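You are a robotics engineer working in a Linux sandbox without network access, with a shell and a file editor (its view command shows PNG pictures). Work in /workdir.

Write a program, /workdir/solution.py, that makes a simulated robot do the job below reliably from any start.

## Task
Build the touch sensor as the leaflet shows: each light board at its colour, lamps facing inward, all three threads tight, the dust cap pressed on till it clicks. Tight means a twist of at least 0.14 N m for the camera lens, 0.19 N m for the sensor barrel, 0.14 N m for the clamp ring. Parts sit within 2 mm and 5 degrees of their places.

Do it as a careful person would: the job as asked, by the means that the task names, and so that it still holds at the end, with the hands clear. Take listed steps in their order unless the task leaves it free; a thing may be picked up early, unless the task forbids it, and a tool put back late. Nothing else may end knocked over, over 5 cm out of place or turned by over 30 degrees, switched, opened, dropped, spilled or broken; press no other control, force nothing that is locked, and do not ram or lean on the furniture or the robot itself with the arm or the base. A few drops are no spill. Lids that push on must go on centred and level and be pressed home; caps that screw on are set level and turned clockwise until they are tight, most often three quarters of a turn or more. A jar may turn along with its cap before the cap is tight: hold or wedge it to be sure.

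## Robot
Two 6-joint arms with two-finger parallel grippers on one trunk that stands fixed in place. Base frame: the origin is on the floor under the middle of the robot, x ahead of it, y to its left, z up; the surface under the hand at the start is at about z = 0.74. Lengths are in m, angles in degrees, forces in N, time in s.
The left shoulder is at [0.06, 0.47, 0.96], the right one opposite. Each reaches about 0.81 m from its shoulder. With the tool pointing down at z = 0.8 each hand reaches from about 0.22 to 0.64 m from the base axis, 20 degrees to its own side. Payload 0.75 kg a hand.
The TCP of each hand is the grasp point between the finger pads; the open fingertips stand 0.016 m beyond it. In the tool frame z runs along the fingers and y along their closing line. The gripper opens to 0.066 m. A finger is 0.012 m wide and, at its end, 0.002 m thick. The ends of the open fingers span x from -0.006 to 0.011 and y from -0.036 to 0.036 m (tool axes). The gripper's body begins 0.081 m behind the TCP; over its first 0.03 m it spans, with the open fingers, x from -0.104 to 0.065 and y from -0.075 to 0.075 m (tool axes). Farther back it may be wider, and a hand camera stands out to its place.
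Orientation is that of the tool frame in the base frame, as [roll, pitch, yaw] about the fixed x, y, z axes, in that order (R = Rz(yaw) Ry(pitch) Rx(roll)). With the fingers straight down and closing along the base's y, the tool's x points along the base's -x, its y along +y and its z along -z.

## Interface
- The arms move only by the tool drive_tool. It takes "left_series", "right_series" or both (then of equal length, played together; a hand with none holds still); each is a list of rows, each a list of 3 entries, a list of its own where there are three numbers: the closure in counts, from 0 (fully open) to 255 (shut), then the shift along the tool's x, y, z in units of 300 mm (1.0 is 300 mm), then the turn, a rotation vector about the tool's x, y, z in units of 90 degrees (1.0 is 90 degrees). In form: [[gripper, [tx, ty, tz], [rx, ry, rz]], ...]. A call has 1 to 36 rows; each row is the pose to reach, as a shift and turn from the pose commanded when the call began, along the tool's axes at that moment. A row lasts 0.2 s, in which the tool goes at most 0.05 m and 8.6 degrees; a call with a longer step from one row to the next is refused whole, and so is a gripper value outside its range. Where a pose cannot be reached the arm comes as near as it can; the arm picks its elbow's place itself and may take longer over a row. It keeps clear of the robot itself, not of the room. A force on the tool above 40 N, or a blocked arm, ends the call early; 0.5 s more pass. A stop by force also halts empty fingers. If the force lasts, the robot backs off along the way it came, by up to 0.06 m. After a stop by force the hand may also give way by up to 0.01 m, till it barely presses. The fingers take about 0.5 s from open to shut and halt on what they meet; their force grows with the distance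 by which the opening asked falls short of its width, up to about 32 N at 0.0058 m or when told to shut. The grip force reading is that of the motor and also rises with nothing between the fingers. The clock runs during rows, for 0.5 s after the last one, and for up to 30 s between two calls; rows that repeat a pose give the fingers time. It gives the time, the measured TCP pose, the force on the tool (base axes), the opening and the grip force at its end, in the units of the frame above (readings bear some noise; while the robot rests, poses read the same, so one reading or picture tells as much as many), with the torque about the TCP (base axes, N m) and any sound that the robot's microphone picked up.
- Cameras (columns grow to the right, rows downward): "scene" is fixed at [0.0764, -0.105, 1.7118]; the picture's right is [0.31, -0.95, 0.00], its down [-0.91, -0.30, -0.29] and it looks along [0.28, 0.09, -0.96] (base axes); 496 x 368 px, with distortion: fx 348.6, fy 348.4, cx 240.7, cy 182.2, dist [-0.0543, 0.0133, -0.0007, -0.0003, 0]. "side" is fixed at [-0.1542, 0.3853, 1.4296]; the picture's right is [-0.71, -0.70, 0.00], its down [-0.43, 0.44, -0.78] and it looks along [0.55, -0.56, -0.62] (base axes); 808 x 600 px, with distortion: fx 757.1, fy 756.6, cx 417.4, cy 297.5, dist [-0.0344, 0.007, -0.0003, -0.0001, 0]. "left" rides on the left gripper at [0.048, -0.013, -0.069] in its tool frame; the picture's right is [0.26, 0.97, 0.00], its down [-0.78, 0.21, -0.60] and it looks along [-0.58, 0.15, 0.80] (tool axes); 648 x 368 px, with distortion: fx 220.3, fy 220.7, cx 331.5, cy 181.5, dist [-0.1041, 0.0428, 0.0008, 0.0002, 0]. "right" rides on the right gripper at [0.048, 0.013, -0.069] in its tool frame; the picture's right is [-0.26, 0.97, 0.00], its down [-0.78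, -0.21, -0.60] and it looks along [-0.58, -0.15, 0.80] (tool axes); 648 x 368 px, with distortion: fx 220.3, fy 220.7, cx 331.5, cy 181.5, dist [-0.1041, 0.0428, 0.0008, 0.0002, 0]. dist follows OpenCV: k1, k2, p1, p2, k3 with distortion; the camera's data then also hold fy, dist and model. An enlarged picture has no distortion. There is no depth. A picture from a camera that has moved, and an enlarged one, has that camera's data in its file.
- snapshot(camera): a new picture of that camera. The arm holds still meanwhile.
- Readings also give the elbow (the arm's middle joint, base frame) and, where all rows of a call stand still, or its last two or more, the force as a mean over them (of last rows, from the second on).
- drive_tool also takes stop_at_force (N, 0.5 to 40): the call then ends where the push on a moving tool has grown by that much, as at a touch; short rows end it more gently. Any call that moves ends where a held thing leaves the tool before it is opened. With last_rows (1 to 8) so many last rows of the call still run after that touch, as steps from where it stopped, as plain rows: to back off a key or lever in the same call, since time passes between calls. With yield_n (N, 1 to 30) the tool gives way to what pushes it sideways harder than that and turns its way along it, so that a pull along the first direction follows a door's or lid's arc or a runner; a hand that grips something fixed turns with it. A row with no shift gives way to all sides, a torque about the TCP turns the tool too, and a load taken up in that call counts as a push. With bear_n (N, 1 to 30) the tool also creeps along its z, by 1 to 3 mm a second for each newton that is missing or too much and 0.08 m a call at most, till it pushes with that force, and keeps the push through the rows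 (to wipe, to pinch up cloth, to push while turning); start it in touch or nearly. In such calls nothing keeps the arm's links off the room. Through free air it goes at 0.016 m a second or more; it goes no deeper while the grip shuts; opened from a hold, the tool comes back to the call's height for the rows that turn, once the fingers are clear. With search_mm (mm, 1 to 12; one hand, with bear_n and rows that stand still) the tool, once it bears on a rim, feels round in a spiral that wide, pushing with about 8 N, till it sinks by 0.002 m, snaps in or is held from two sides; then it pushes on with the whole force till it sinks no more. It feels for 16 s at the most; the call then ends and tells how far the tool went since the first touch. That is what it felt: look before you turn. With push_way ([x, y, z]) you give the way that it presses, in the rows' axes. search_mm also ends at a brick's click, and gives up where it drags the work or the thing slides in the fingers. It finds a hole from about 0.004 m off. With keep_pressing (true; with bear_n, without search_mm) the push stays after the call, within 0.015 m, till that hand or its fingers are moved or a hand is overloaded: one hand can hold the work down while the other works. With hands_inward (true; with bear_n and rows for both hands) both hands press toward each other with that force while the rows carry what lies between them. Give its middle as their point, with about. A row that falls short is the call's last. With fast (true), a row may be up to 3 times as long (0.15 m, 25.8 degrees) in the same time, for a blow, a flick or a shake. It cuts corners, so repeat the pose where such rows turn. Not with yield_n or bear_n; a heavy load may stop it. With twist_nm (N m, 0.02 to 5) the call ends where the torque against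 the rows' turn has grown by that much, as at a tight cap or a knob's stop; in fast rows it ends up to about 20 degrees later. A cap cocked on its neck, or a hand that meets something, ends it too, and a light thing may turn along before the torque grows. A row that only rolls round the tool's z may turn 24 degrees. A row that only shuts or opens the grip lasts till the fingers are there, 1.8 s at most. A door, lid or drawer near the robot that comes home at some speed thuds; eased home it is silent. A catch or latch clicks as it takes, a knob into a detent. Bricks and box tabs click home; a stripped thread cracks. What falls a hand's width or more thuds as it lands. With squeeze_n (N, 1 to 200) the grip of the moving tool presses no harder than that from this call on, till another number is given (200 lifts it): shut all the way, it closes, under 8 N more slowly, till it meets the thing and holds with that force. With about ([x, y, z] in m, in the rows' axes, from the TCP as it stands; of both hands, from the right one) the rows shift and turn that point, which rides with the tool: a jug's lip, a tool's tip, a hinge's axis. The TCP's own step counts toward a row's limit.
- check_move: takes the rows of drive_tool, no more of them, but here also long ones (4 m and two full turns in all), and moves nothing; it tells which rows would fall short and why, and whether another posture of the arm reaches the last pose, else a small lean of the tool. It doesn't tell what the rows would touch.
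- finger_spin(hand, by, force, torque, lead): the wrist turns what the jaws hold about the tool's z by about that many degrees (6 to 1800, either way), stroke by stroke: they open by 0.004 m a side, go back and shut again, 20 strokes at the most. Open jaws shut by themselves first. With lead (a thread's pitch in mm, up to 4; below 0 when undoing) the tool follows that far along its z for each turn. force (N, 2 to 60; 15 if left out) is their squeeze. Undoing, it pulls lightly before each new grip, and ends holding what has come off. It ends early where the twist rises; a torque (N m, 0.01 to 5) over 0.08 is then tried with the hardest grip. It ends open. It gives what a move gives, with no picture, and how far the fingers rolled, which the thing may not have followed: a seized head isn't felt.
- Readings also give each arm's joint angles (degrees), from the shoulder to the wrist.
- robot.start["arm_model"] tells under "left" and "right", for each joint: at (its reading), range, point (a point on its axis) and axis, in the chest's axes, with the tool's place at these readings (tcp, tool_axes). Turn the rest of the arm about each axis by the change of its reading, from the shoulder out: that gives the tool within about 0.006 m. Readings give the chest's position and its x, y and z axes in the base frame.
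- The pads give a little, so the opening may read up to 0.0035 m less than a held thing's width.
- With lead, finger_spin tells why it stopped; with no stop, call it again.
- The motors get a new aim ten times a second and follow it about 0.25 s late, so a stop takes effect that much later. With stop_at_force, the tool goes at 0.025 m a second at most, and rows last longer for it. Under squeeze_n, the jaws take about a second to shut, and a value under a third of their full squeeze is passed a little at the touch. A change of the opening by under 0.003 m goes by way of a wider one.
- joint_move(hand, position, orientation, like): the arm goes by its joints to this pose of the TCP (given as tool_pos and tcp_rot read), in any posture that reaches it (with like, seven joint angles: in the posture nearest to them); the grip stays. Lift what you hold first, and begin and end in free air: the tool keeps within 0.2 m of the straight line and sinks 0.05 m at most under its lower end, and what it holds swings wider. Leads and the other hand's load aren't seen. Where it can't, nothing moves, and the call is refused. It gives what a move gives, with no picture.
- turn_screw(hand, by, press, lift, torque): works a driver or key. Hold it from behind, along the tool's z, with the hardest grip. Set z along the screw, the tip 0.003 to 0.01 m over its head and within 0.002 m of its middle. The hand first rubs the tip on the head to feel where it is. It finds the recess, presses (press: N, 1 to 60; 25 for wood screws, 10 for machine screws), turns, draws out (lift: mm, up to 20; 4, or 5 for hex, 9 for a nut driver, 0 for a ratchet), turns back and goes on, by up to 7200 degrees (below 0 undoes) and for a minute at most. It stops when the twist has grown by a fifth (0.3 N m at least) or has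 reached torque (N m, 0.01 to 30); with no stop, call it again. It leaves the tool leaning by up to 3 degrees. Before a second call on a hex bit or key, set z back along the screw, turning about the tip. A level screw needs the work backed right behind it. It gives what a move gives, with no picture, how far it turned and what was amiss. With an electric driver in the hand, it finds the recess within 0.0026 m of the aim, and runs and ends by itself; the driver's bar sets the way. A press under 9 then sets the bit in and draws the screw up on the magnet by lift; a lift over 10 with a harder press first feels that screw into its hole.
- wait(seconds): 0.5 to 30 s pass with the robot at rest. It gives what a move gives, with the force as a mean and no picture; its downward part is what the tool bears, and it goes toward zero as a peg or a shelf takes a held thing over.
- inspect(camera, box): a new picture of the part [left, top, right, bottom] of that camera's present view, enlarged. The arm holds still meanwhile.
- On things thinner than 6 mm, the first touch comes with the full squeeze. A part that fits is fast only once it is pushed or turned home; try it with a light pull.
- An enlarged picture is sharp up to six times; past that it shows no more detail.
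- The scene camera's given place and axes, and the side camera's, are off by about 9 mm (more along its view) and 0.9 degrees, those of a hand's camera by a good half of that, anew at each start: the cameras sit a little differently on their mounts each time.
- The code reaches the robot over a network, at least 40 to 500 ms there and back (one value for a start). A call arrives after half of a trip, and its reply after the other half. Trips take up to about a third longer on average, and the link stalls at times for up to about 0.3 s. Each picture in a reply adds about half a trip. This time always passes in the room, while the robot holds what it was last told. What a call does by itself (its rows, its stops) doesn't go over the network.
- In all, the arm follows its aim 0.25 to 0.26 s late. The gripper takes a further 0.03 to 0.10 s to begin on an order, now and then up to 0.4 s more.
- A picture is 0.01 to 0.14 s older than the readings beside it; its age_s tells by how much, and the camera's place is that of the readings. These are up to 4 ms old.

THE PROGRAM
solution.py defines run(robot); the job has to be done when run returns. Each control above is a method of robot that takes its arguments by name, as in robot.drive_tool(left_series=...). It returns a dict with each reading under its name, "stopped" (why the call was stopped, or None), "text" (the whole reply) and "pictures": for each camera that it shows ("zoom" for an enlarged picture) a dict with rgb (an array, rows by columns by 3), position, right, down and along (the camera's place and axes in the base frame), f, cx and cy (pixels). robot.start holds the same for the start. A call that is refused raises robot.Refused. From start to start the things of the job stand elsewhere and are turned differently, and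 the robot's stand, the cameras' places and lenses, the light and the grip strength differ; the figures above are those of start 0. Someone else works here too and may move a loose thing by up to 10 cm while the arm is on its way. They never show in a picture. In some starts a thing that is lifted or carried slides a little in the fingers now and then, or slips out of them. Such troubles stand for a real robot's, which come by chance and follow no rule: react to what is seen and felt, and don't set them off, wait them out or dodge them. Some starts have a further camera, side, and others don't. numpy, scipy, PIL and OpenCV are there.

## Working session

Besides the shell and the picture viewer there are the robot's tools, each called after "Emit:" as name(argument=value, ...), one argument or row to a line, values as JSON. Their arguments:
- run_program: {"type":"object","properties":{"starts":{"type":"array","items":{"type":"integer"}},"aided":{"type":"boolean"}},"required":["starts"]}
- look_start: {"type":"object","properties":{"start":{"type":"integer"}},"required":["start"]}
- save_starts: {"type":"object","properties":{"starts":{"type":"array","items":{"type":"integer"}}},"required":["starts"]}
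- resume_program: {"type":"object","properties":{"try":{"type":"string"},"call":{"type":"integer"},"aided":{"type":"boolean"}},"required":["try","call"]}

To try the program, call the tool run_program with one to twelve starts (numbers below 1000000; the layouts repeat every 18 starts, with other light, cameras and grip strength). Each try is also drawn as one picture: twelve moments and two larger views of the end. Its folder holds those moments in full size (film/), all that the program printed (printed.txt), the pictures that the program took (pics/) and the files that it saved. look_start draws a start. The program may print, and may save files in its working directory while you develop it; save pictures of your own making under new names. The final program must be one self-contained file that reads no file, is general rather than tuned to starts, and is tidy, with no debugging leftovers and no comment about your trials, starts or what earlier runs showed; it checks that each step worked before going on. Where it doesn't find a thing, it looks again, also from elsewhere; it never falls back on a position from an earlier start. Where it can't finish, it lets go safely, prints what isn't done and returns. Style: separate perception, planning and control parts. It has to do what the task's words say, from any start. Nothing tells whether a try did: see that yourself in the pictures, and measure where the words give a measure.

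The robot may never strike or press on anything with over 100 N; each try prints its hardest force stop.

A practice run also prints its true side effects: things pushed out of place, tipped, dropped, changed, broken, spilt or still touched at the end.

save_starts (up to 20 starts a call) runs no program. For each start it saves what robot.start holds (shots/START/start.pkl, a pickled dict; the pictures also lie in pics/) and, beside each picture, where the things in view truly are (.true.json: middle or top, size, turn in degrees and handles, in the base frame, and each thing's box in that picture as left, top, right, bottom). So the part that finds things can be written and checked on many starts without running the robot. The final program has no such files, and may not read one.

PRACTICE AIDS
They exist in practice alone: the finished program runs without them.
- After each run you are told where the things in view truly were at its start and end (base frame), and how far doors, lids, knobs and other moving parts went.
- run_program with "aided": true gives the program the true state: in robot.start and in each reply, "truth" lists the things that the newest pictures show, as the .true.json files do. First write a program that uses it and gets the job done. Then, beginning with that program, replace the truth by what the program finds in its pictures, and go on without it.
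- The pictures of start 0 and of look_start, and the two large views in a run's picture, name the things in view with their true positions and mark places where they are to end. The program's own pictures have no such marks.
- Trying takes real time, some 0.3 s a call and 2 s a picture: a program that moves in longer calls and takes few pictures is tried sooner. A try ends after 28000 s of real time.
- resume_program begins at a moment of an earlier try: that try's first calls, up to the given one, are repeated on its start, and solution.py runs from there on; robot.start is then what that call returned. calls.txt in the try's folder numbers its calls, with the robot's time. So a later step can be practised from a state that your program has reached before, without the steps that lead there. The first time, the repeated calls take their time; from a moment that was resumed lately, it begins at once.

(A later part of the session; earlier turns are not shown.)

```bash
cd /workdir; cat src/h_planning.py src/k_control.py
```

```text
# ======================================================================
# Planning
# ======================================================================
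NO_WAY = 40
TRAVEL_ROOM = 14 * MM
OVER_LOOSE_PARTS = max(part.height for part in PARTS) + 5 * MM
STUDY_VIEWS = [(0, 10, 120, 0), (-55, 8, 80, 10), (-45, 30, 70, 15), (0, 35, 70, 20),
               (50, 28, 70, 15), (60, 5, 80, 0), (0, -10, 90, -5), (10, 18, 60, 20)]


def hand_balls(width, camera_side):
    """Rows (centre, radius, wanted clearance) of balls that cover the hand."""
    balls = []
    for side, back in itertools.product((1, -1), (0, 2, 4, 6.5, 9, 12, 16, 22, 30, 42, 58)):
        corners = np.array(finger_corners(width, side, back))
        points = [*corners, corners[:2].mean(axis=0), corners[2:].mean(axis=0)]
        balls += [(*point, 0, 2.5 + back / 10) for point in points]
    balls += [(x, y, -112, 16, 12) for x in (-12, 5) for y in (-60, -30, 0, 30, 60)]
    balls += [(x, side * (width / MM / 2 + 14), -82, 16, 10) for x in (-16, 10) for side in (1, -1)]
    balls += [(52, 13 * camera_side, -99, 14, 12), (-88, -14, -128, 24, 12), (-88, 14, -128, 24, 12),
              (-50, 0, -135, 22, 12), (0, 0, -145, 42, 15), (0, 0, -200, 42, 15)]
    return np.array(balls) * MM


class Reach:
    """Judges and chooses poses of one hand among obstacles."""

    def __init__(self, model, obstacles):
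        self.model = model
        self.obstacles = obstacles

    def strain(self, angles, most=1.0):
        """The cost of coming near a joint's end, a straight elbow or a straight wrist."""
        chain = self.model.chain
        room = np.minimum(angles - chain.limits[:, 0], chain.limits[:, 1] - angles) / DEG
        elbow = (angles[:, 2] - chain.rest[2] + chain.rest_bends[2]) / DEG
        costs = shortfall(np.c_[room, elbow, angles[:, 4] / DEG],
                          np.array([3, 1, 3, 25, 3, 5, 32, 14]), np.array([10, 5, 10, 90, 15, 15, 56, 40]))
        return costs @ [1, 1, 1, 1, 1, 1, 4, 2] + NO_WAY * (costs.max(axis=1) > most)

    def reaches(self, pose):
        """Tells whether the hand can get to a pose, with more strain than a plan would allow."""
        return self.strain(self.model.postures(pose[None]), 1.5)[0] < NO_WAY

    def clearance(self, poses, balls):
        """How far each ball of the hand is from the nearest obstacle, for each pose."""
        points = np.einsum("nij,mj->nmi", poses[:, :3, :3], balls[:, :3]) + poses[:, None, :3, 3]
        low, high = points.min(axis=(0, 1)), points.max(axis=(0, 1))
        clear = points[..., 2]
        for obstacle in self.obstacles:
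            if obstacle.distance((low + high) / 2) < norm(high - low) / 2 + 0.06:
                clear = np.minimum(clear, obstacle.distance(points))
        return clear - balls[:, 3]

    def balls(self, *widths):
        return np.unique(np.vstack([hand_balls(width, np.sign(self.model.mount()[1, 3])) for width in widths]), axis=0)

    def cost(self, poses, *widths):
        """The cost of each pose, with the fingers at these openings."""
        flat, balls = np.reshape(poses, (-1, 4, 4)), self.balls(*widths)
        cost = self.strain(self.model.postures(flat))
        possible = cost < NO_WAY
        if possible.any():
            cost[possible] += 3 * shortfall(self.clearance(flat[possible], balls) / balls[:, 4], 0.15, 1).max(axis=1)
        return cost.reshape(np.shape(poses)[:-2])

    def raised(self, pose, height):
        """The pose at that height or above, drawn in toward the shoulder till the elbow is well bent."""
        pose = shifted(pose, UP * max(height - pose[2, 3], 0))
        wrist = apply(pose @ inverse(FINGERTIPS), -UP * WRIST_LENGTH) - self.model.shoulder
        spare = norm(wrist[:2]) - np.sqrt(max((0.93 * sum(self.model.chain.links)) ** 2 - wrist[2] ** 2, 0.01))
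        return shifted(pose, -max(spare, 0) * level(heading(wrist)))

    def route(self, start, goal, width, load=None):
        """Joint angles that lead up from a pose, across as low as is safe, and down to the goal."""
        balls = self.balls(width)
        if load:
            corners = np.vstack([block.corners(0) for block in load.part.blocks(load.held)])
            balls = np.r_[balls, np.c_[corners, np.zeros((len(corners), 2))]]
        for height in np.arange(0.04, 0.3, 0.012):
            ends = self.model.postures(np.array([self.raised(start, height), self.raised(goal, height), goal]))
            poses = np.array([self.model.hand(angles) for angles in np.linspace(ends[0], ends[1], 25)])
            lowest = min(apply(pose, balls[:, :3])[:, 2].min() for pose in poses)
            if lowest > OVER_LOOSE_PARTS and self.clearance(poses, balls).min() > TRAVEL_ROOM:
                break
        return [ends[0], ends[1], self.model.solve(goal, ends[2])]

    def viewpoint(self, target, swing, lean, height, steeper):
        """A free pose from which the hand's camera sees a point; angles in degrees, height in mm."""
        azimuth = heading(target - self.model.shoulder) + swing * DEG
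        pose = frame(axes=leaning(azimuth, lean * DEG))
        camera = pose @ self.model.mount()
        dip = np.arctan2(-camera[2, 2], norm(camera[:2, 2])) + steeper * DEG
        position = target - level(azimuth) * (height * MM + camera[2, 3] - target[2]) / np.tan(dip) - camera[:3, 3]
        for rise in np.arange(0, 0.1, 0.01):
            view = self.raised(shifted(pose, np.r_[position[:2], 0]), height * MM + rise)
            if self.clearance(view[None], self.balls(FULL_OPENING)).min() > TRAVEL_ROOM + 2 * self.model.doubt:
                break
        return view


@dataclass
class Transfer:
    """How one hand is to take a part and put it down: its grip, and its poses at both ends."""
    side: str
    hold: Hold
    grip: np.ndarray
    drop: float
    pick: np.ndarray
    place: np.ndarray
    cost: float


def best_transfer(reaches, part, start, failed=()):
    """The cheapest way to take a part to its seat with one hand, shunning the picks that failed."""
    goal = part.seated_at(part.rest)
    options = []
    for (side, reach), hold in itertools.product(reaches.items(), part.holds):
        grips, drops, costs = map(np.array, zip(*hold.ways))
        picks, places = (part.turns(pose) @ grips[:, None] for pose in (start, goal))
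        places[..., 2, 3] += drops[:, None]
        at_pick = reach.cost(picks, hold.width, hold.opening(FINGER_GAP))
        at_place = reach.cost(places, hold.width, hold.opening())
        if part.thread:
            at_place = np.max([np.roll(at_place, step, axis=1) for step in range(4)], axis=0)
        for cost, poses in ((at_pick, picks), (at_place, places)):
            cost += 0.1 * np.abs(reach.model.postures(poses.reshape(-1, 4, 4))[:, 3]).reshape(cost.shape)
        for pose in failed:
            at_pick += np.exp(-4 * (3 - np.einsum("gtij,ij->gt", picks[..., :3, :3], pose[:3, :3])))
        totals = costs + at_pick.min(axis=1) + at_place.min(axis=1)
        best = totals.argmin()
        options.append(Transfer(side, hold, grips[best], drops[best], picks[best, at_pick[best].argmin()],
                                places[best, at_place[best].argmin()], totals[best]))
    return min(options, key=lambda option: option.cost)


@dataclass
class Turning:
    """How one hand is to turn a part on the base's axis: its grip, and the angle it can sweep from there."""
    side: str
    grip: np.ndarray
    sweep: float
    cost: float


def best_turning(reaches, part, in_use):
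    """The grip, if any, that allows long clockwise strokes with little lean; the side in use is preferred."""
    hold, angles = part.holds[0], np.arange(0, -720, -5) * DEG
    options = []
    for (side, reach), (grip, _, cost) in itertools.product(reaches.items(), hold.ways):
        grips = np.array([yawed(angle) @ grip for angle in angles])
        runs, count = ndimage.label(reach.cost(part.seat @ grips, hold.width, hold.opening()) < 2.5)
        if count:
            run = np.flatnonzero(runs == np.bincount(runs)[1:].argmax() + 1)
            sweep = angles[run[0]] - angles[run[-1]]
            total = cost + 200 * DEG / (sweep + DEG) + 0.3 * (side != in_use)
            options.append(Turning(side, grips[run[0]], sweep, total))
    return min(options, key=lambda option: option.cost, default=None)


def best_press(reaches, point):
    """The side and the pose in which shut fingers can best press down on a point."""
    leans = LEANS[LEANS >= 0]
    poses = np.array([[shifted(finger_pose(azimuth, lean, 0, 4 * min(lean / (10 * DEG), 1)), point)
                       for azimuth in np.arange(0, 360, 10) * DEG] for lean in leans])
    options = []
    for side, reach in reaches.items():
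        twisted = np.abs(reach.model.postures(poses.reshape(-1, 4, 4))[:, [3, 5]]).sum(axis=1)
        costs = (reach.cost(poses, 0) + lean_cost(leans)[:, None]).ravel() + 0.3 * twisted
        options.append((costs.min(), side, poses.reshape(-1, 4, 4)[costs.argmin()]))
    return min(options, key=lambda option: option[0])[1:]


def best_nudge(reaches, part, tipped):
    """The side, and the poses from and to which one open finger can best push a tipped part back upright."""
    top = apply(tipped, UP * part.height)
    strokes, costs = [], []
    for slant, side, lean in itertools.product(np.arange(-60, 61, 10) * DEG, (1, -1), LEANS):
        way = heading(top) + slant
        beside = finger_pose(way + side * 90 * DEG, lean, (part.rest + part.height / 2) / MM, 0)
        goal = shifted(beside, level(way) * (part.radius - FULL_OPENING / 2))
        strokes.append([shifted(goal, level(way) * (norm(top[:2]) + FINGER_GAP)), goal])
        costs.append(lean_cost(lean) + (slant / (30 * DEG)) ** 2)
    totals = {side: costs + reach.cost(strokes, FULL_OPENING).max(axis=1) for side, reach in reaches.items()}
    side = min(totals, key=lambda side: totals[side].min())
    return side, *strokes[totals[side].argmin()]
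# ======================================================================
# Control: motions of one hand
# ======================================================================
SHIFT_UNIT, TURN_UNIT = 0.3, 90 * DEG
ROW_SHIFT, ROW_TURN, MOST_ROWS = 0.048, 8.3 * DEG, 36
JOINT_PACE = np.array([4, 4, 7, 8, 7, 9]) * DEG
JOINT_STIFFNESS = np.array([3, 2.4, 3, 0.75, 1.6, 0.16]) / DEG
JOINT_OVERRUN = np.array([0, 0.13, 0.12, 0, 0, 0]) * DEG


def eased(count):
    """Shares of a way that begin and end slowly."""
    share = np.arange(1, count + 1) / count
    return share ** 2 * (3 - 2 * share)


def closure_for(width):
    return int(round(255 * (1 - np.clip(width / FULL_OPENING, 0, 1))))


class Play:
    """The band in which each soft joint may rest, as its angle less its order.

    A joint that moves forward sits at the low edge and one that moves back at the high edge.
    """

    def __init__(self, chain):
        self.chain = chain
        self.learnt = np.zeros((2, 6))

    def edges(self, angles):
        tool = self.chain.pose(angles)
        reach = norm((tool[:3, 3] - WRIST_LENGTH * tool[:3, 2] - self.chain.shoulder)[:2])
        usual = np.array([[-0.18, -0.38 + 1.2 * reach, -0.15, -0.12, -0.1, -0.2],
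                          [0.2, 0.28 + 5.1 * reach, 0.8, 0.12, 0.3, 0.2]]) * DEG
        return usual + self.learnt

    def learn(self, angles, lag, moved, rate):
        """Shift the edges toward what the joints showed after they had moved by so much."""
        low, high = self.edges(angles)
        width = high - low
        clear = np.abs(moved) > 0.08 * DEG + 0.04 * width
        to_low = np.where((clear & (moved > 0)) | (lag < low), lag - low, 0)
        to_high = np.where((clear & (moved < 0)) | (lag > high), lag - high, 0)
        self.learnt += rate * np.array([to_low + 0.7 * to_high, to_high + 0.7 * to_low])
        narrowing = self.learnt[0] - self.learnt[1]
        usual = width + narrowing
        excess = narrowing - np.clip(narrowing, -0.3 * usual, 0.3 * usual)
        self.learnt += np.array([-excess, excess]) / 2


class Hand:
    """Moves one arm's hand to poses in the frame of the sensor's base."""

    def __init__(self, robot, side):
        self.robot = robot
        self.side = side
        self.chain = Chain(robot.start, side)
        self.play = Play(self.chain)
        self.usual_play = None
        self.model = None
        self.closure = 0
        self.snaps = 0
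        self.aim = read_pose(robot.start, side)
        self.take(robot.start)

    def take(self, reading):
        self.reading = reading
        self.angles = self.chain.measured(reading)
        self.width = reading[self.side + "_grip_width"]
        self.just_read = True
        self.snaps += bool(re.search("heard:.*(snap|click)", reading.get("text", "")))

    @property
    def pose(self):
        return self.model.hand(self.angles)

    @property
    def orders(self):
        return self.chain.solve(self.aim, self.angles)

    @property
    def lag(self):
        return self.angles - self.orders

    @property
    def twist(self):
        """The clockwise twist that the hand puts on the base's axis, with the joints' friction in it."""
        tool = self.pose @ inverse(FINGERTIPS)
        turn = tool[:3, :3] @ read_pose(self.reading, self.side)[:3, :3].T
        force, torque = (turn @ self.reading[self.side + key] for key in ("_wrist_force", "_ft_torque"))
        return float((torque + np.cross(tool[:3, 3], force))[2])

    def swing(self, tool):
        """Go by the joints to a pose of the tool in the robot's frame."""
        turn = Rotation.from_matrix(tool[:3, :3]).as_euler("xyz", degrees=True)
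        self.take(self.robot.joint_move(hand=self.side, position=tool[:3, 3].tolist(), orientation=turn.tolist()))
        self.aim = tool
        if self.usual_play is not None:
            self.play.learnt, self.usual_play = self.usual_play, None

    def send(self, aims, **options):
        """Order these poses of the tool, one a row; gives the reason if the arm was stopped.

        After a stop the orders count from where the tool is, so the play centres there until a swing.
        """
        rows = []
        for a, b in zip([self.aim] + aims, aims):
            step = difference(b, a)
            count = int(max(norm(step[:3]) / ROW_SHIFT, norm(step[3:]) / ROW_TURN)) + 1
            rows += [nudged(a, step * (i + 1) / count) for i in range(count)]
        for first in range(0, len(rows), MOST_ROWS):
            steps = [inverse(self.aim) @ aim for aim in rows[first:first + MOST_ROWS]]
            series = [[self.closure, (step[:3, 3] / SHIFT_UNIT).tolist(),
                       (rotation_vector(step[:3, :3]) / TURN_UNIT).tolist()] for step in steps]
            reading = self.robot.drive_tool(**{self.side + "_series": series}, **options)
            self.take(reading)
            self.aim = rows[first:first + MOST_ROWS][-1]
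            if reading["stopped"]:
                self.aim = read_pose(reading, self.side)
                if self.usual_play is None:
                    self.usual_play = self.play.learnt.copy()
                self.play.learnt -= self.play.edges(self.angles).mean(axis=0)
                print("   STOPPED", reading["stopped"])  #D
                return reading["stopped"]
        return None

    def follow(self, path, **options):
        """Go through these joint angles, ordering each joint ahead by its play."""
        before, lag, aims = self.angles, self.lag, []
        for angles in path:
            low, high = self.play.edges(angles)
            step = angles - before
            overrun = JOINT_OVERRUN * np.minimum(np.abs(angles - self.angles) / (0.5 * DEG), 1)
            edge = np.where(step > 0, low + overrun, high - overrun)
            wanted = lag + (edge - lag) * np.minimum(np.abs(step) / (0.06 * DEG), 1)
            if not aims:
                aims.append(self.chain.pose(before - wanted))
            aims.append(self.chain.pose(angles - wanted))
            before, lag = angles, wanted
        moved = path[-1] - (path[-3] if len(path) > 2 else self.angles)
        stopped = self.send(aims, **options)
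        if not stopped and np.abs(self.angles - path[-1]).max() < 1.2 * DEG:
            self.play.learn(self.angles, self.lag, moved, 0.12)
        return stopped

    def line(self, poses, pace):
        """Joint angles along straight lines through the poses, at most the pace a row, easing in and out."""
        corners = [self.pose] + list(poses)
        steps = [difference(b, a) for a, b in zip(corners, poses)]
        ends = np.cumsum([0] + [max(norm(step[:3]), norm(step[3:]) * WRIST_LENGTH, 1e-6) for step in steps])
        path, angles = [], self.angles
        for way in ends[-1] * eased(int(1.5 * ends[-1] / pace) + 2):
            i = min(np.searchsorted(ends, way) - 1, len(steps) - 1)
            angles = self.model.solve(nudged(corners[i], steps[i] * (way - ends[i]) / (ends[i + 1] - ends[i])), angles)
            path.append(angles)
        return path

    def glide(self, poses, pace=15 * MM, **options):
        return self.follow(self.line(poses, pace), **options)

    def sweep(self, postures):
        """Go by the joints through these postures."""
        corners = np.array([self.angles, *postures])
        ends = np.cumsum([0, *(np.abs(np.diff(corners, axis=0)) / JOINT_PACE).max(axis=1) + 1e-6])
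        ways = ends[-1] * eased(int(1.5 * ends[-1]) + 2)
        return self.follow(list(np.transpose([np.interp(ways, ends, joint) for joint in corners.T])))

    def slide(self, shifts, pace, **options):
        """Shift the orders through these points, keeping the ordered axes as they are."""
        corners = np.vstack([np.zeros(3), shifts]) @ self.model.stand(self.model.errors)[:3, :3]
        ends = np.cumsum([0, *np.linalg.norm(np.diff(corners, axis=0), axis=1) + 1e-9])
        ways = np.linspace(0, ends[-1], int(ends[-1] / pace) + 2)[1:]
        points = np.transpose([np.interp(ways, ends, axis) for axis in corners.T])
        return self.send([shifted(self.aim, point) for point in points], **options)

    def line_up(self, goal):
        """Correct the hand sideways till it is plumb with the goal."""
        for _ in range(4):
            miss = difference(goal, self.pose)[:3]
            if norm(miss[:2]) < 0.7 * MM:
                return
            self.glide([shifted(goal, -UP * min(miss[2] + 0.4 * MM, 1.5 * MM))], pace=1.2 * MM)

    def lower(self, goal):
        """Creep down to the goal's height unless something holds the hand up; gives the height left."""
        shoulder_slack = (self.lag - self.play.edges(self.angles)[0])[1]
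        if shoulder_slack > 0.5 * DEG and self.pose[2, 3] > goal[2, 3] + 0.8 * MM:
            self.send([self.chain.pose(self.orders + np.eye(6)[1] * (shoulder_slack - 0.2 * DEG))] * 2)
        miss = difference(goal, self.pose)[:3]
        budget = 4 * MM - miss[2]
        while miss[2] < -0.8 * MM and budget > 0:
            step = min(-miss[2] - 0.2 * MM, budget + 1 * MM)
            self.slide([np.r_[0.6 * miss[:2], -step]], 1.5 * MM)
            budget -= max(step, 1.5 * MM)
            miss = difference(goal, self.pose)[:3]
        return -miss[2]

    def push(self, angles, force, rows):
        """Bear straight down with a force, by winding up the joints that rest at these angles."""
        windup = self.chain.motion(angles)[1][2] * -force / JOINT_STIFFNESS
        low, high = self.play.edges(angles)
        orders = angles + windup - np.clip((low + high) / 2 - 3 * windup, low, high)
        return self.send([self.chain.pose(step) for step in np.linspace(self.orders, orders, rows + 1)[1:]])

    def wind(self, angle):
        """Turn the orders clockwise about the base's axis, whether or not the hand can follow."""
        step = self.model.solve(yawed(-angle) @ self.pose, self.angles) - self.angles
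        return self.send([self.chain.pose(self.orders + step * share) for share in (0.5, 1)])

    def relax(self):
        """Order each joint to the middle of its play, where it neither pushes nor creeps."""
        return self.send([self.chain.pose(self.angles - self.play.edges(self.angles).mean(axis=0))] * 2)

    def grip(self, width, **options):
        self.closure = closure_for(width)
        return self.send([self.aim], **options)

    def ease_open(self, width):
        """Open in small steps, since fingers that open at one go swing wider than they are told."""
        self.closure = closure_for(width)
        closures = range(self.closure, max(closure_for(self.width - 1 * MM), self.closure) + 1, 2)[:MOST_ROWS]
        series = [[closure, [0, 0, 0], [0, 0, 0]] for closure in reversed(closures)]
        self.take(self.robot.drive_tool(**{self.side + "_series": series}))

    def look(self, centre=None, radius=None):
        """An enlarged picture of a ball, given in the camera's frame; gives it and the joint angles."""
        view = enlarged(self.robot, self.side, centre, radius)
        self.angles = self.model.angles_at(view, self.angles, self.just_read)
        self.just_read = False
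        return view, self.angles
```

```bash
cd /workdir; cat src/c_vision.py src/c_vision2.py
```

```text
# ======================================================================
# Perception: fitting shapes to pictures
# ======================================================================
class View:
    """A picture without distortion."""

    def __init__(self, picture):
        self.raw = picture["rgb"].astype(np.float32)
        self.rgb = cv2.GaussianBlur(self.raw, (0, 0), 0.7)
        self.focal = picture["f"]
        self.centre = np.array([picture["cx"], picture["cy"]])
        self.size = np.array(self.rgb.shape[1::-1])
        self.pose = camera_pose(picture)
        detail = self.rgb - cv2.GaussianBlur(self.rgb, (0, 0), 2.0)
        self.grain = max(0.5, 1.5 * float(np.median(np.linalg.norm(detail, axis=2))))

    def pixels(self, points):
        return self.centre + self.focal * points[..., :2] / np.maximum(points[..., 2:], 1e-3)

    def holds(self, pixels, margin=2):
        return ((pixels > margin) & (pixels < self.size - 1 - margin)).all(axis=-1)

    def normals(self, points, directions):
        """Unit normals, in the picture, of edges through the points."""
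        along = self.pixels(points + directions * 1e-5) - self.pixels(points)
        along /= np.linalg.norm(along, axis=-1, keepdims=True) + 1e-12
        return np.stack([along[..., 1], -along[..., 0]], axis=-1)

    def edge_field(self, blur):
        """Per pixel, the edge's doubled angle as a vector, of length near 1 on a clear edge."""
        smooth = cv2.GaussianBlur(self.rgb, (0, 0), 0.5 + blur / 2)
        dx, dy = (cv2.Sobel(smooth, cv2.CV_32F, *order, scale=1 / 8) for order in ((1, 0), (0, 1)))
        xx, yy, xy = (dx * dx).sum(axis=2), (dy * dy).sum(axis=2), (dx * dy).sum(axis=2)
        floor = (1.5 + self.grain) ** 2 / (1 + blur / 2) ** 2
        return np.dstack([xx - yy, 2 * xy]) / (xx + yy + floor)[..., None]

    def edge_candidates(self, pixels, normals, reach, keep=4):
        """Offsets along the normals and strengths (0 to 1) of the clearest edges within reach."""
        offsets = np.arange(-reach - 1.5, reach + 1.51, 0.5)
        along = normals[:, ::-1] * [1, -1]
        across = pixels[:, None] + offsets[None, :, None] * normals[:, None]
        profile = sum(sample(self.rgb, across + k * along[:, None], cv2.INTER_CUBIC)
                      for k in (-2, 0, 2)) / 3
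        slope = np.linalg.norm(profile[:, 2:] - profile[:, :-2], axis=2)
        before, here, after = slope[:, :-2], slope[:, 1:-1], slope[:, 2:]
        clear = np.where((here >= before) & (here > after), np.maximum(here - 1.2 * self.grain, 0), 0)
        where = offsets[2:-2] + 0.25 * (before - after) / np.minimum(before - 2 * here + after, -1e-6)
        best = np.argsort(-clear, axis=1)[:, :keep]
        clear = np.take_along_axis(clear, best, axis=1)
        where = np.where(clear > 0, np.take_along_axis(where, best, axis=1), 0)
        share = np.sqrt(clear / (clear[:, :1] + 1e-6))
        return where, share * clear / (clear + 1.5 + self.grain)


def camera_pose(picture):
    axes = np.c_[picture["right"], picture["down"], picture["along"]]
    return frame(picture["position"], Rotation.from_matrix(axes).as_matrix())


def sample(image, pixels, how=cv2.INTER_LINEAR):
    """The image's values at a two-dimensional array of pixels."""
    return cv2.remap(image, np.ascontiguousarray(pixels, np.float32), None, how)


@dataclass
class Fit(Estimate):
    """A shape's pose in a camera's frame; support is the share of its edges that were found."""
    support: float
    count: int

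    @property
    def merit(self):
        return self.support * min(1.0, self.count / 40)


def refine(view, shape, guess, covariance, blockers=(), reaches=(6, 3, 2), start=None):
    """Pull the shape's edges onto those of the picture, held back by the guess's covariance."""
    pose = guess if start is None else start
    belief = information = np.linalg.inv(covariance)
    for reach in reaches:
        edges = shape.seen_edges(pose, blockers)
        points = apply(pose, edges[:, :3])
        inside = view.holds(view.pixels(points), reach + 3)
        if inside.sum() < 12:
            return Fit(guess, covariance, 0.0, 0)
        points, edges = points[inside], edges[inside]
        normals = view.normals(points, edges[:, 3:] @ pose[:3, :3].T)
        where, strength = view.edge_candidates(view.pixels(points), normals, reach)
        push = np.c_[normals, -(normals * points[:, :2]).sum(axis=1) / points[:, 2]]
        push *= view.focal / points[:, 2:]
        jacobian = np.c_[push, np.cross(points - pose[:3, 3], push)]
        strayed, step = difference(pose, guess), np.zeros(6)
        for width in np.geomspace(reach * 0.6, max(0.6, reach * 0.25), 6):
            miss = where - (jacobian @ step)[:, None]
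            weight = strength * np.exp(-0.5 * (miss / width) ** 2)
            total = weight.sum(axis=1)
            target = (weight * where).sum(axis=1) / (total + 1e-9)
            trust = total / (total + 0.2) / max(1.0, width) ** 2
            information = belief + jacobian.T @ (jacobian * trust[:, None])
            step = np.linalg.solve(information, jacobian.T @ (trust * target) - belief @ strayed)
        pose = nudged(pose, step)
    found = (np.minimum(2 * strength, 1) * np.exp(-0.5 * (miss / 0.7) ** 2)).max(axis=1)
    return Fit(pose, np.linalg.inv(information), float(found.mean()), len(found))


def best_shifts(view, shape, pose, shifts, field, blockers=()):
    """How well the shape's edges agree with the picture's for each shift of the pose."""
    edges = shape.seen_edges(pose, blockers)
    edges = edges[::max(1, len(edges) // 120)]
    if len(edges) < 8:
        return np.zeros(len(shifts))
    points = apply(pose, edges[:, :3])
    nx, ny = view.normals(points, edges[:, 3:] @ pose[:3, :3].T).T
    doubled = np.c_[nx * nx - ny * ny, 2 * nx * ny]
    scores = [(sample(field, view.pixels(points[None] + some[:, None])) * doubled).sum(axis=2).mean(axis=1)
              for some in np.array_split(shifts, 1 + len(shifts) // 4000)]
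    return np.concatenate(scores)


def search(view, shape, guess, covariance, blockers=(), turns=(np.zeros(3),), tries=4):
    """Fits of the shape, best first, from a search over the shifts that the covariance allows."""
    ray = unit(guess[:3, 3])
    pixel = guess[2, 3] / view.focal
    sideways = unit(np.cross(ray, [0, 1, 0]))
    axes = np.c_[sideways, np.cross(ray, sideways), ray]
    local = axes.T @ covariance[:3, :3] @ axes
    extent = 2.5 * np.sqrt(np.diag(local)[:2])
    stride = max(1.5 * pixel, extent.max() / 30)
    grid = np.stack(np.meshgrid(*(np.arange(-int(e / stride), int(e / stride) + 1) * stride
                                  for e in extent)), axis=-1).reshape(-1, 2)
    flat = np.linalg.inv(local[:2, :2])
    grid = grid[((grid @ flat) * grid).sum(axis=1) < 2.6 ** 2]
    slope = flat @ local[:2, 2]
    depth = np.sqrt(max(local[2, 2] - slope @ local[:2, 2], 0))
    levels = min(3, int(2 * depth / (0.03 * guess[2, 3])))
    shifts = np.vstack([np.c_[grid, grid @ slope + d]
                        for d in np.arange(-levels, levels + 1) * 2 * depth / max(levels, 1)]) @ axes.T
    field = view.edge_field(stride / pixel)
    starts = []
    for turn in turns:
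        pose = nudged(guess, np.r_[0, 0, 0, turn])
        scores = best_shifts(view, shape, pose, shifts, field, blockers)
        for _ in range(tries):
            best = int(scores.argmax())
            starts.append((scores[best], shifted(pose, shifts[best])))
            scores[np.linalg.norm(shifts - shifts[best], axis=1) < 4 * stride] = -2
    starts.sort(key=lambda start: -start[0])
    reach = int(np.clip(2 * stride / pixel, 5, 10))
    fits = [refine(view, shape, guess, covariance, blockers, (reach, reach, 4, 3, 2), pose)
            for _, pose in starts[:tries]]
    return sorted(fits, key=lambda fit: -fit.merit)


def enlarged(robot, camera, centre=None, radius=None):
    """A picture that just holds a ball, given in the camera's frame, or else the whole view."""
    lens = robot.start["pictures"][camera]
    size = np.array(lens["rgb"].shape[1::-1], float)
    middle, half = size / 2, size / 2
    if centre is not None:
        flat = centre[:2] / max(centre[2], 1e-3)
        square = min(flat @ flat, 2.5)
        bend = 1 + lens["dist"][0] * square + lens["dist"][1] * square ** 2 if "dist" in lens else 1
        height = lens["f"] * radius / max(centre[2], radius) * np.sqrt(1 + square)
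        half = size * np.clip(height / size[1], 1 / 12, 1 / 2)
        middle = np.clip(np.array([lens["cx"], lens["cy"]]) + lens["f"] * bend * flat, half, size - half)
    box = np.r_[np.floor(middle - half), np.ceil(middle + half)].clip(0, np.tile(size, 2))
    return View(robot.inspect(camera=camera, box=box.astype(int).tolist())["pictures"]["zoom"])
# ======================================================================
# Perception: the whole table, from the scene camera
# ======================================================================
TABLE_HEIGHT = 0.74
NEAR_CORNER, FAR_CORNER = np.array([0.22, -0.46]), np.array([0.82, 0.5])


def table_tiles(robot, camera):
    """Enlarged pictures of a fixed camera that together show the table."""
    to_camera = inverse(camera_pose(robot.start["pictures"][camera]))
    spots = itertools.product((0.35, 0.62), (-0.34, -0.11, 0.12, 0.35), (TABLE_HEIGHT,))
    return [enlarged(robot, camera, apply(to_camera, spot), 0.19) for spot in spots]


def seen_from_above(tiles):
    """One picture, straight down at a millimetre a pixel, from views that share their place."""
    eye = tiles[0].pose[:3, 3]
    xs, ys = (np.arange(far, near, -MM) for near, far in zip(NEAR_CORNER, FAR_CORNER))
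    ground = np.stack(np.meshgrid(xs, ys, [TABLE_HEIGHT], indexing="ij"), axis=-1)[:, :, 0]
    total, weights = np.zeros(ground.shape), np.full(ground.shape[:2], 1e-6)
    for tile in tiles:
        pixels = tile.pixels(apply(inverse(tile.pose), ground))
        weight = np.clip(np.minimum(pixels, tile.size - 1 - pixels).min(axis=-1) - 2, 0, 60)
        total += weight[..., None] * sample(tile.raw, pixels, cv2.INTER_CUBIC)
        weights += weight
    cy, cx = (FAR_CORNER - eye[:2]) / MM
    return View({"rgb": total / weights[..., None], "position": eye, "right": (0, -1, 0), "down": (-1, 0, 0),
                 "along": -UP, "f": (eye[2] - TABLE_HEIGHT) / MM, "cx": cx, "cy": cy})


@dataclass
class Face:
    """The top of a thing: a rounded rectangle, perhaps with a hole (mm), and its tint with its leeway."""
    half: tuple
    radius: float
    hole: float
    height: float
    tint: tuple
    leeway: tuple

    def outside(self, yaw, pitch):
        """A square of pixels, with each one's distance in mm from the face's rim and from its middle."""
        steps = np.arange(0, norm(self.half) + self.radius + 16, pitch)
        steps = np.r_[steps[:0:-1], -steps] * MM
        points = np.stack(np.meshgrid(steps, steps, [0], indexing="ij"), axis=-1)[:, :, 0]
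        rim = Block(yawed(yaw), np.array(self.half) * MM, self.radius * MM, 1.0).distance(points)
        return rim / MM, np.linalg.norm(points, axis=-1) / MM


FACES = {
    BASE: Face((45, 48), 0, 31, 7.5, (0.43, 0.11, 0.11), (0.2, 0.08, 0.08)),
    RACK: Face((18, 65), 0, 0, 15.6, (-0.26, 0.35, -0.17), (0.25, 0.1, 0.12)),
    MODULE: Face((0, 0), 9, 0, 14, (-0.95, 0.12, 0.15), (0.4, 0.2, 0.2)),
    LENS: Face((0, 0), 7.5, 0, 9, (-1.1, 0.03, 0.25), (0.5, 0.25, 0.3)),
    DIFFUSER: Face((0, 0), 12.5, 9, 12, (0.42, 0.12, 0.07), (0.25, 0.08, 0.08)),
    BARREL: Face((0, 0), 27.5, 22, 39, (0.12, 0.09, 0.1), (0.4, 0.07, 0.07)),
    WINDOW: Face((0, 0), 20, 0, 12, (0.06, -0.015, 0.07), (0.3, 0.08, 0.03)),
    DOME: Face((0, 0), 19, 0, 9, (0.1, 0.4, 0.1), (0.25, 0.12, 0.1)),
    CLAMP: Face((0, 0), 28, 20, 18, (0.08, 0.27, -0.65), (0.4, 0.15, 0.3)),
    CAP: Face((0, 0), 20, 0, 17, (-0.02, 0.27, -0.9), (0.25, 0.15, 0.3)),
}
BOARD_TINTS = {"red": (0.8, 0.0), "green": (-0.4, -0.3), "blue": (-0.3, 0.6)}
RACK_SLOTS = [frame(np.array([0, y, 6.5]) * MM) for y in (-48, 0, 48)]


def tints_of(rgb, reference=1.0):
    """Brightness, redness and blueness as logarithms, measured against a colour."""
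    red, green, blue = np.moveaxis(np.log(rgb / reference), -1, 0)
    return np.stack([(red + green + blue) / 3, red - green, blue - green], axis=-1)


def tinge(tints, colour, plain=np.zeros(3)):
    """How far the clearer of some tints go from a plain one (0) toward that of a board (1)."""
    way = BOARD_TINTS[colour] - plain[1:]
    return np.percentile((tints - plain)[:, 1:] @ way / (way @ way), 75)


class Overview:
    """The table from above; poses are in the robot's frame and tints are measured against the table's colour."""

    PITCH = 2

    def __init__(self, tiles):
        self.view = seen_from_above(tiles)
        self.to_camera = inverse(self.view.pose)
        rgb = np.maximum(self.view.rgb, 0) + 4
        middle = rgb[170:520, 200:800].reshape(-1, 3)
        self.tints = tints_of(rgb, np.median(middle[middle.min(axis=1) > 20], axis=0))
        self.bare = self.likeness((-0.1, 0, 0), (0.35, 0.06, 0.05))
        self.edges = self.view.edge_field(2)[::self.PITCH, ::self.PITCH]

    def likeness(self, tint, leeway):
        coarse = cv2.GaussianBlur(self.tints, (0, 0), 0.8)[::self.PITCH, ::self.PITCH]
        return np.exp(-0.5 * (((coarse - tint) / leeway) ** 2).sum(axis=2))

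    def under(self, row, column, height=0.0):
        """The point of the table beneath what a coarse pixel shows at that height."""
        eye, seen = self.view.pose[:3, 3], FAR_CORNER - np.array([row, column]) * self.PITCH * MM
        return np.r_[seen + (eye[:2] - seen) * height / (eye[2] - TABLE_HEIGHT), TABLE_HEIGHT]

    def tint_at(self, points):
        return sample(self.tints, self.view.pixels(apply(self.to_camera, points))[None])[0]

    def patches(self, face, count):
        """The patches that best match a face and have bare table around them: score and position."""
        like, scores = self.likeness(face.tint, face.leeway), []
        for yaw in np.arange(0, 180, 10) * DEG if any(face.half) else (0,):
            rim, middle = face.outside(yaw, self.PITCH)
            on, around = (rim <= 0) & (middle >= face.hole), (rim > 5) & (rim < 14)
            within = middle < face.hole - 3 if 0 < face.hole < face.radius else np.zeros_like(on)
            kernel = on / on.sum() - around / around.sum() - 0.5 * within / max(within.sum(), 1)
            score = cv2.filter2D(like, -1, kernel) + 0.6 * cv2.filter2D(self.bare, -1, around / around.sum())
            down, across = np.gradient(rim / self.PITCH)
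            border = np.abs(rim - 2) < 1.5
            for i, doubled in enumerate((across ** 2 - down ** 2, 2 * across * down)):
                score += 0.4 * cv2.filter2D(self.edges[..., i].copy(), -1, doubled * border / border.sum())
            scores.append(score)
        scores = np.max(scores, axis=0)
        for _ in range(count):
            row, column = np.unravel_index(scores.argmax(), scores.shape)
            yield scores[row, column], self.under(row, column, face.height * MM)
            cv2.circle(scores, (int(column), int(row)), int((min(face.half) + face.radius + 8) / self.PITCH), -1, -1)

    def candidates(self, shape, sides):
        """Where a thing may stand: score (about 2 where it is sure) and pose, the best first."""
        turns = [UP * yaw for yaw in np.arange(0, 360 / sides, 6) * DEG] if sides else [np.zeros(3)]
        covariance = spread(np.array([4, 4, 1]) * MM, np.array([0.3, 0.3, 500]) * DEG)
        found = []
        for score, position in self.patches(FACES[shape], 4):
            guess = Estimate(frame(position), covariance).within(self.to_camera)
            fit = search(self.view, shape, guess.pose, guess.covariance, turns=turns, tries=3)[0]
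            pose = self.view.pose @ fit.pose
            found.append((score + fit.support, yawed(heading(pose[:3, 0]), np.r_[pose[:2, 3], TABLE_HEIGHT])))
        return sorted(found, key=lambda candidate: -candidate[0])

    def base_facing(self, pose):
        """The base's pose, turned so that the coloured marks lie at their slots."""
        def misfit(turned):
            marks = apply(turned, [(level(yaw) * 34.5 + UP * 8) * MM for yaw in SLOT_YAWS.values()])
            return norm(self.tint_at(marks)[:, 1:] - [BOARD_TINTS[colour] for colour in SLOT_YAWS])
        return min((pose @ yawed(quarter * 90 * DEG) for quarter in range(4)), key=misfit)

    def rack_facing(self, pose):
        """The rack's pose, turned so that its dark screws lie behind the boards."""
        screws = np.array([(11.9, -24, 16.7), (11.9, 24, 16.7)]) * MM
        return min((pose, pose @ yawed(np.pi)), key=lambda turned: self.tint_at(apply(turned, screws))[:, 1].sum())

    def boards(self, rack):
        """The poses of the boards that stand in the rack, by their colours."""
        wood = np.array(list(itertools.product((-12, -6, 0), (-27, -21, 21, 27), (15.6,)))) * MM
        board = np.array(list(itertools.product((-1.5, 0, 1.5), (-6, -2, 2, 6), (14, 19, 29)))) * MM
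        plain, found = np.median(self.tint_at(apply(rack, wood)), axis=0), {}
        for slot in RACK_SLOTS:
            tints = self.tint_at(apply(rack @ slot, board))
            strength, colour = max((tinge(tints, colour, plain), colour) for colour in BOARD_TINTS)
            print("  slot", colour, "%.2f" % strength)  #D
            if strength > 0.42:
                found[colour] = rack @ slot
        return found

    def clutter(self, known):
        """Heights, on the coarse pixels, of what else stands on the table: as high as it is wide."""
        free = cv2.morphologyEx((self.bare > 0.3).astype(np.uint8), cv2.MORPH_OPEN, np.ones((3, 3)))
        _, labels, sizes, _ = cv2.connectedComponentsWithStats(free)
        free = (labels == 1 + sizes[1:, cv2.CC_STAT_AREA].argmax()).astype(np.uint8)
        table = cv2.fillConvexPoly(np.zeros_like(free), cv2.convexHull(cv2.findNonZero(free)), 1)
        table_and_beyond = np.maximum.accumulate(table[::-1])[::-1]
        for thing in known:
            pixels = self.view.pixels(apply(self.to_camera, thing.corners(4 * MM))) / self.PITCH
            cv2.fillConvexPoly(free, cv2.convexHull(pixels.round().astype(np.int32)), 1)
        taken = (1 - free) * table_and_beyond
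        depth = cv2.distanceTransform(taken, cv2.DIST_L2, cv2.DIST_MASK_PRECISE) * self.PITCH * MM
        size = cv2.dilate(depth, cv2.getStructuringElement(cv2.MORPH_ELLIPSE, (21, 21)))
        return np.minimum(4 * depth, 2 * size) * (size > 5 * MM)


class Relief:
    """An obstacle made of heights over the coarse pixels of an overview."""

    CELL = 2 * Overview.PITCH * MM

    def __init__(self, heights, to_robot):
        self.to_robot = to_robot
        levels = np.arange(0, 0.36, self.CELL)
        free = levels >= np.minimum(heights[::2, ::2, None], 0.27)
        self.field = ndimage.distance_transform_edt(free, sampling=self.CELL).astype(np.float32)

    def distance(self, points):
        x, y, z = np.moveaxis(apply(self.to_robot, points), -1, 0)
        cells = np.array([FAR_CORNER[0] - x, FAR_CORNER[1] - y, z - TABLE_HEIGHT]) / self.CELL
        return ndimage.map_coordinates(self.field, cells.reshape(3, -1), order=1, mode="nearest").reshape(np.shape(x))
```

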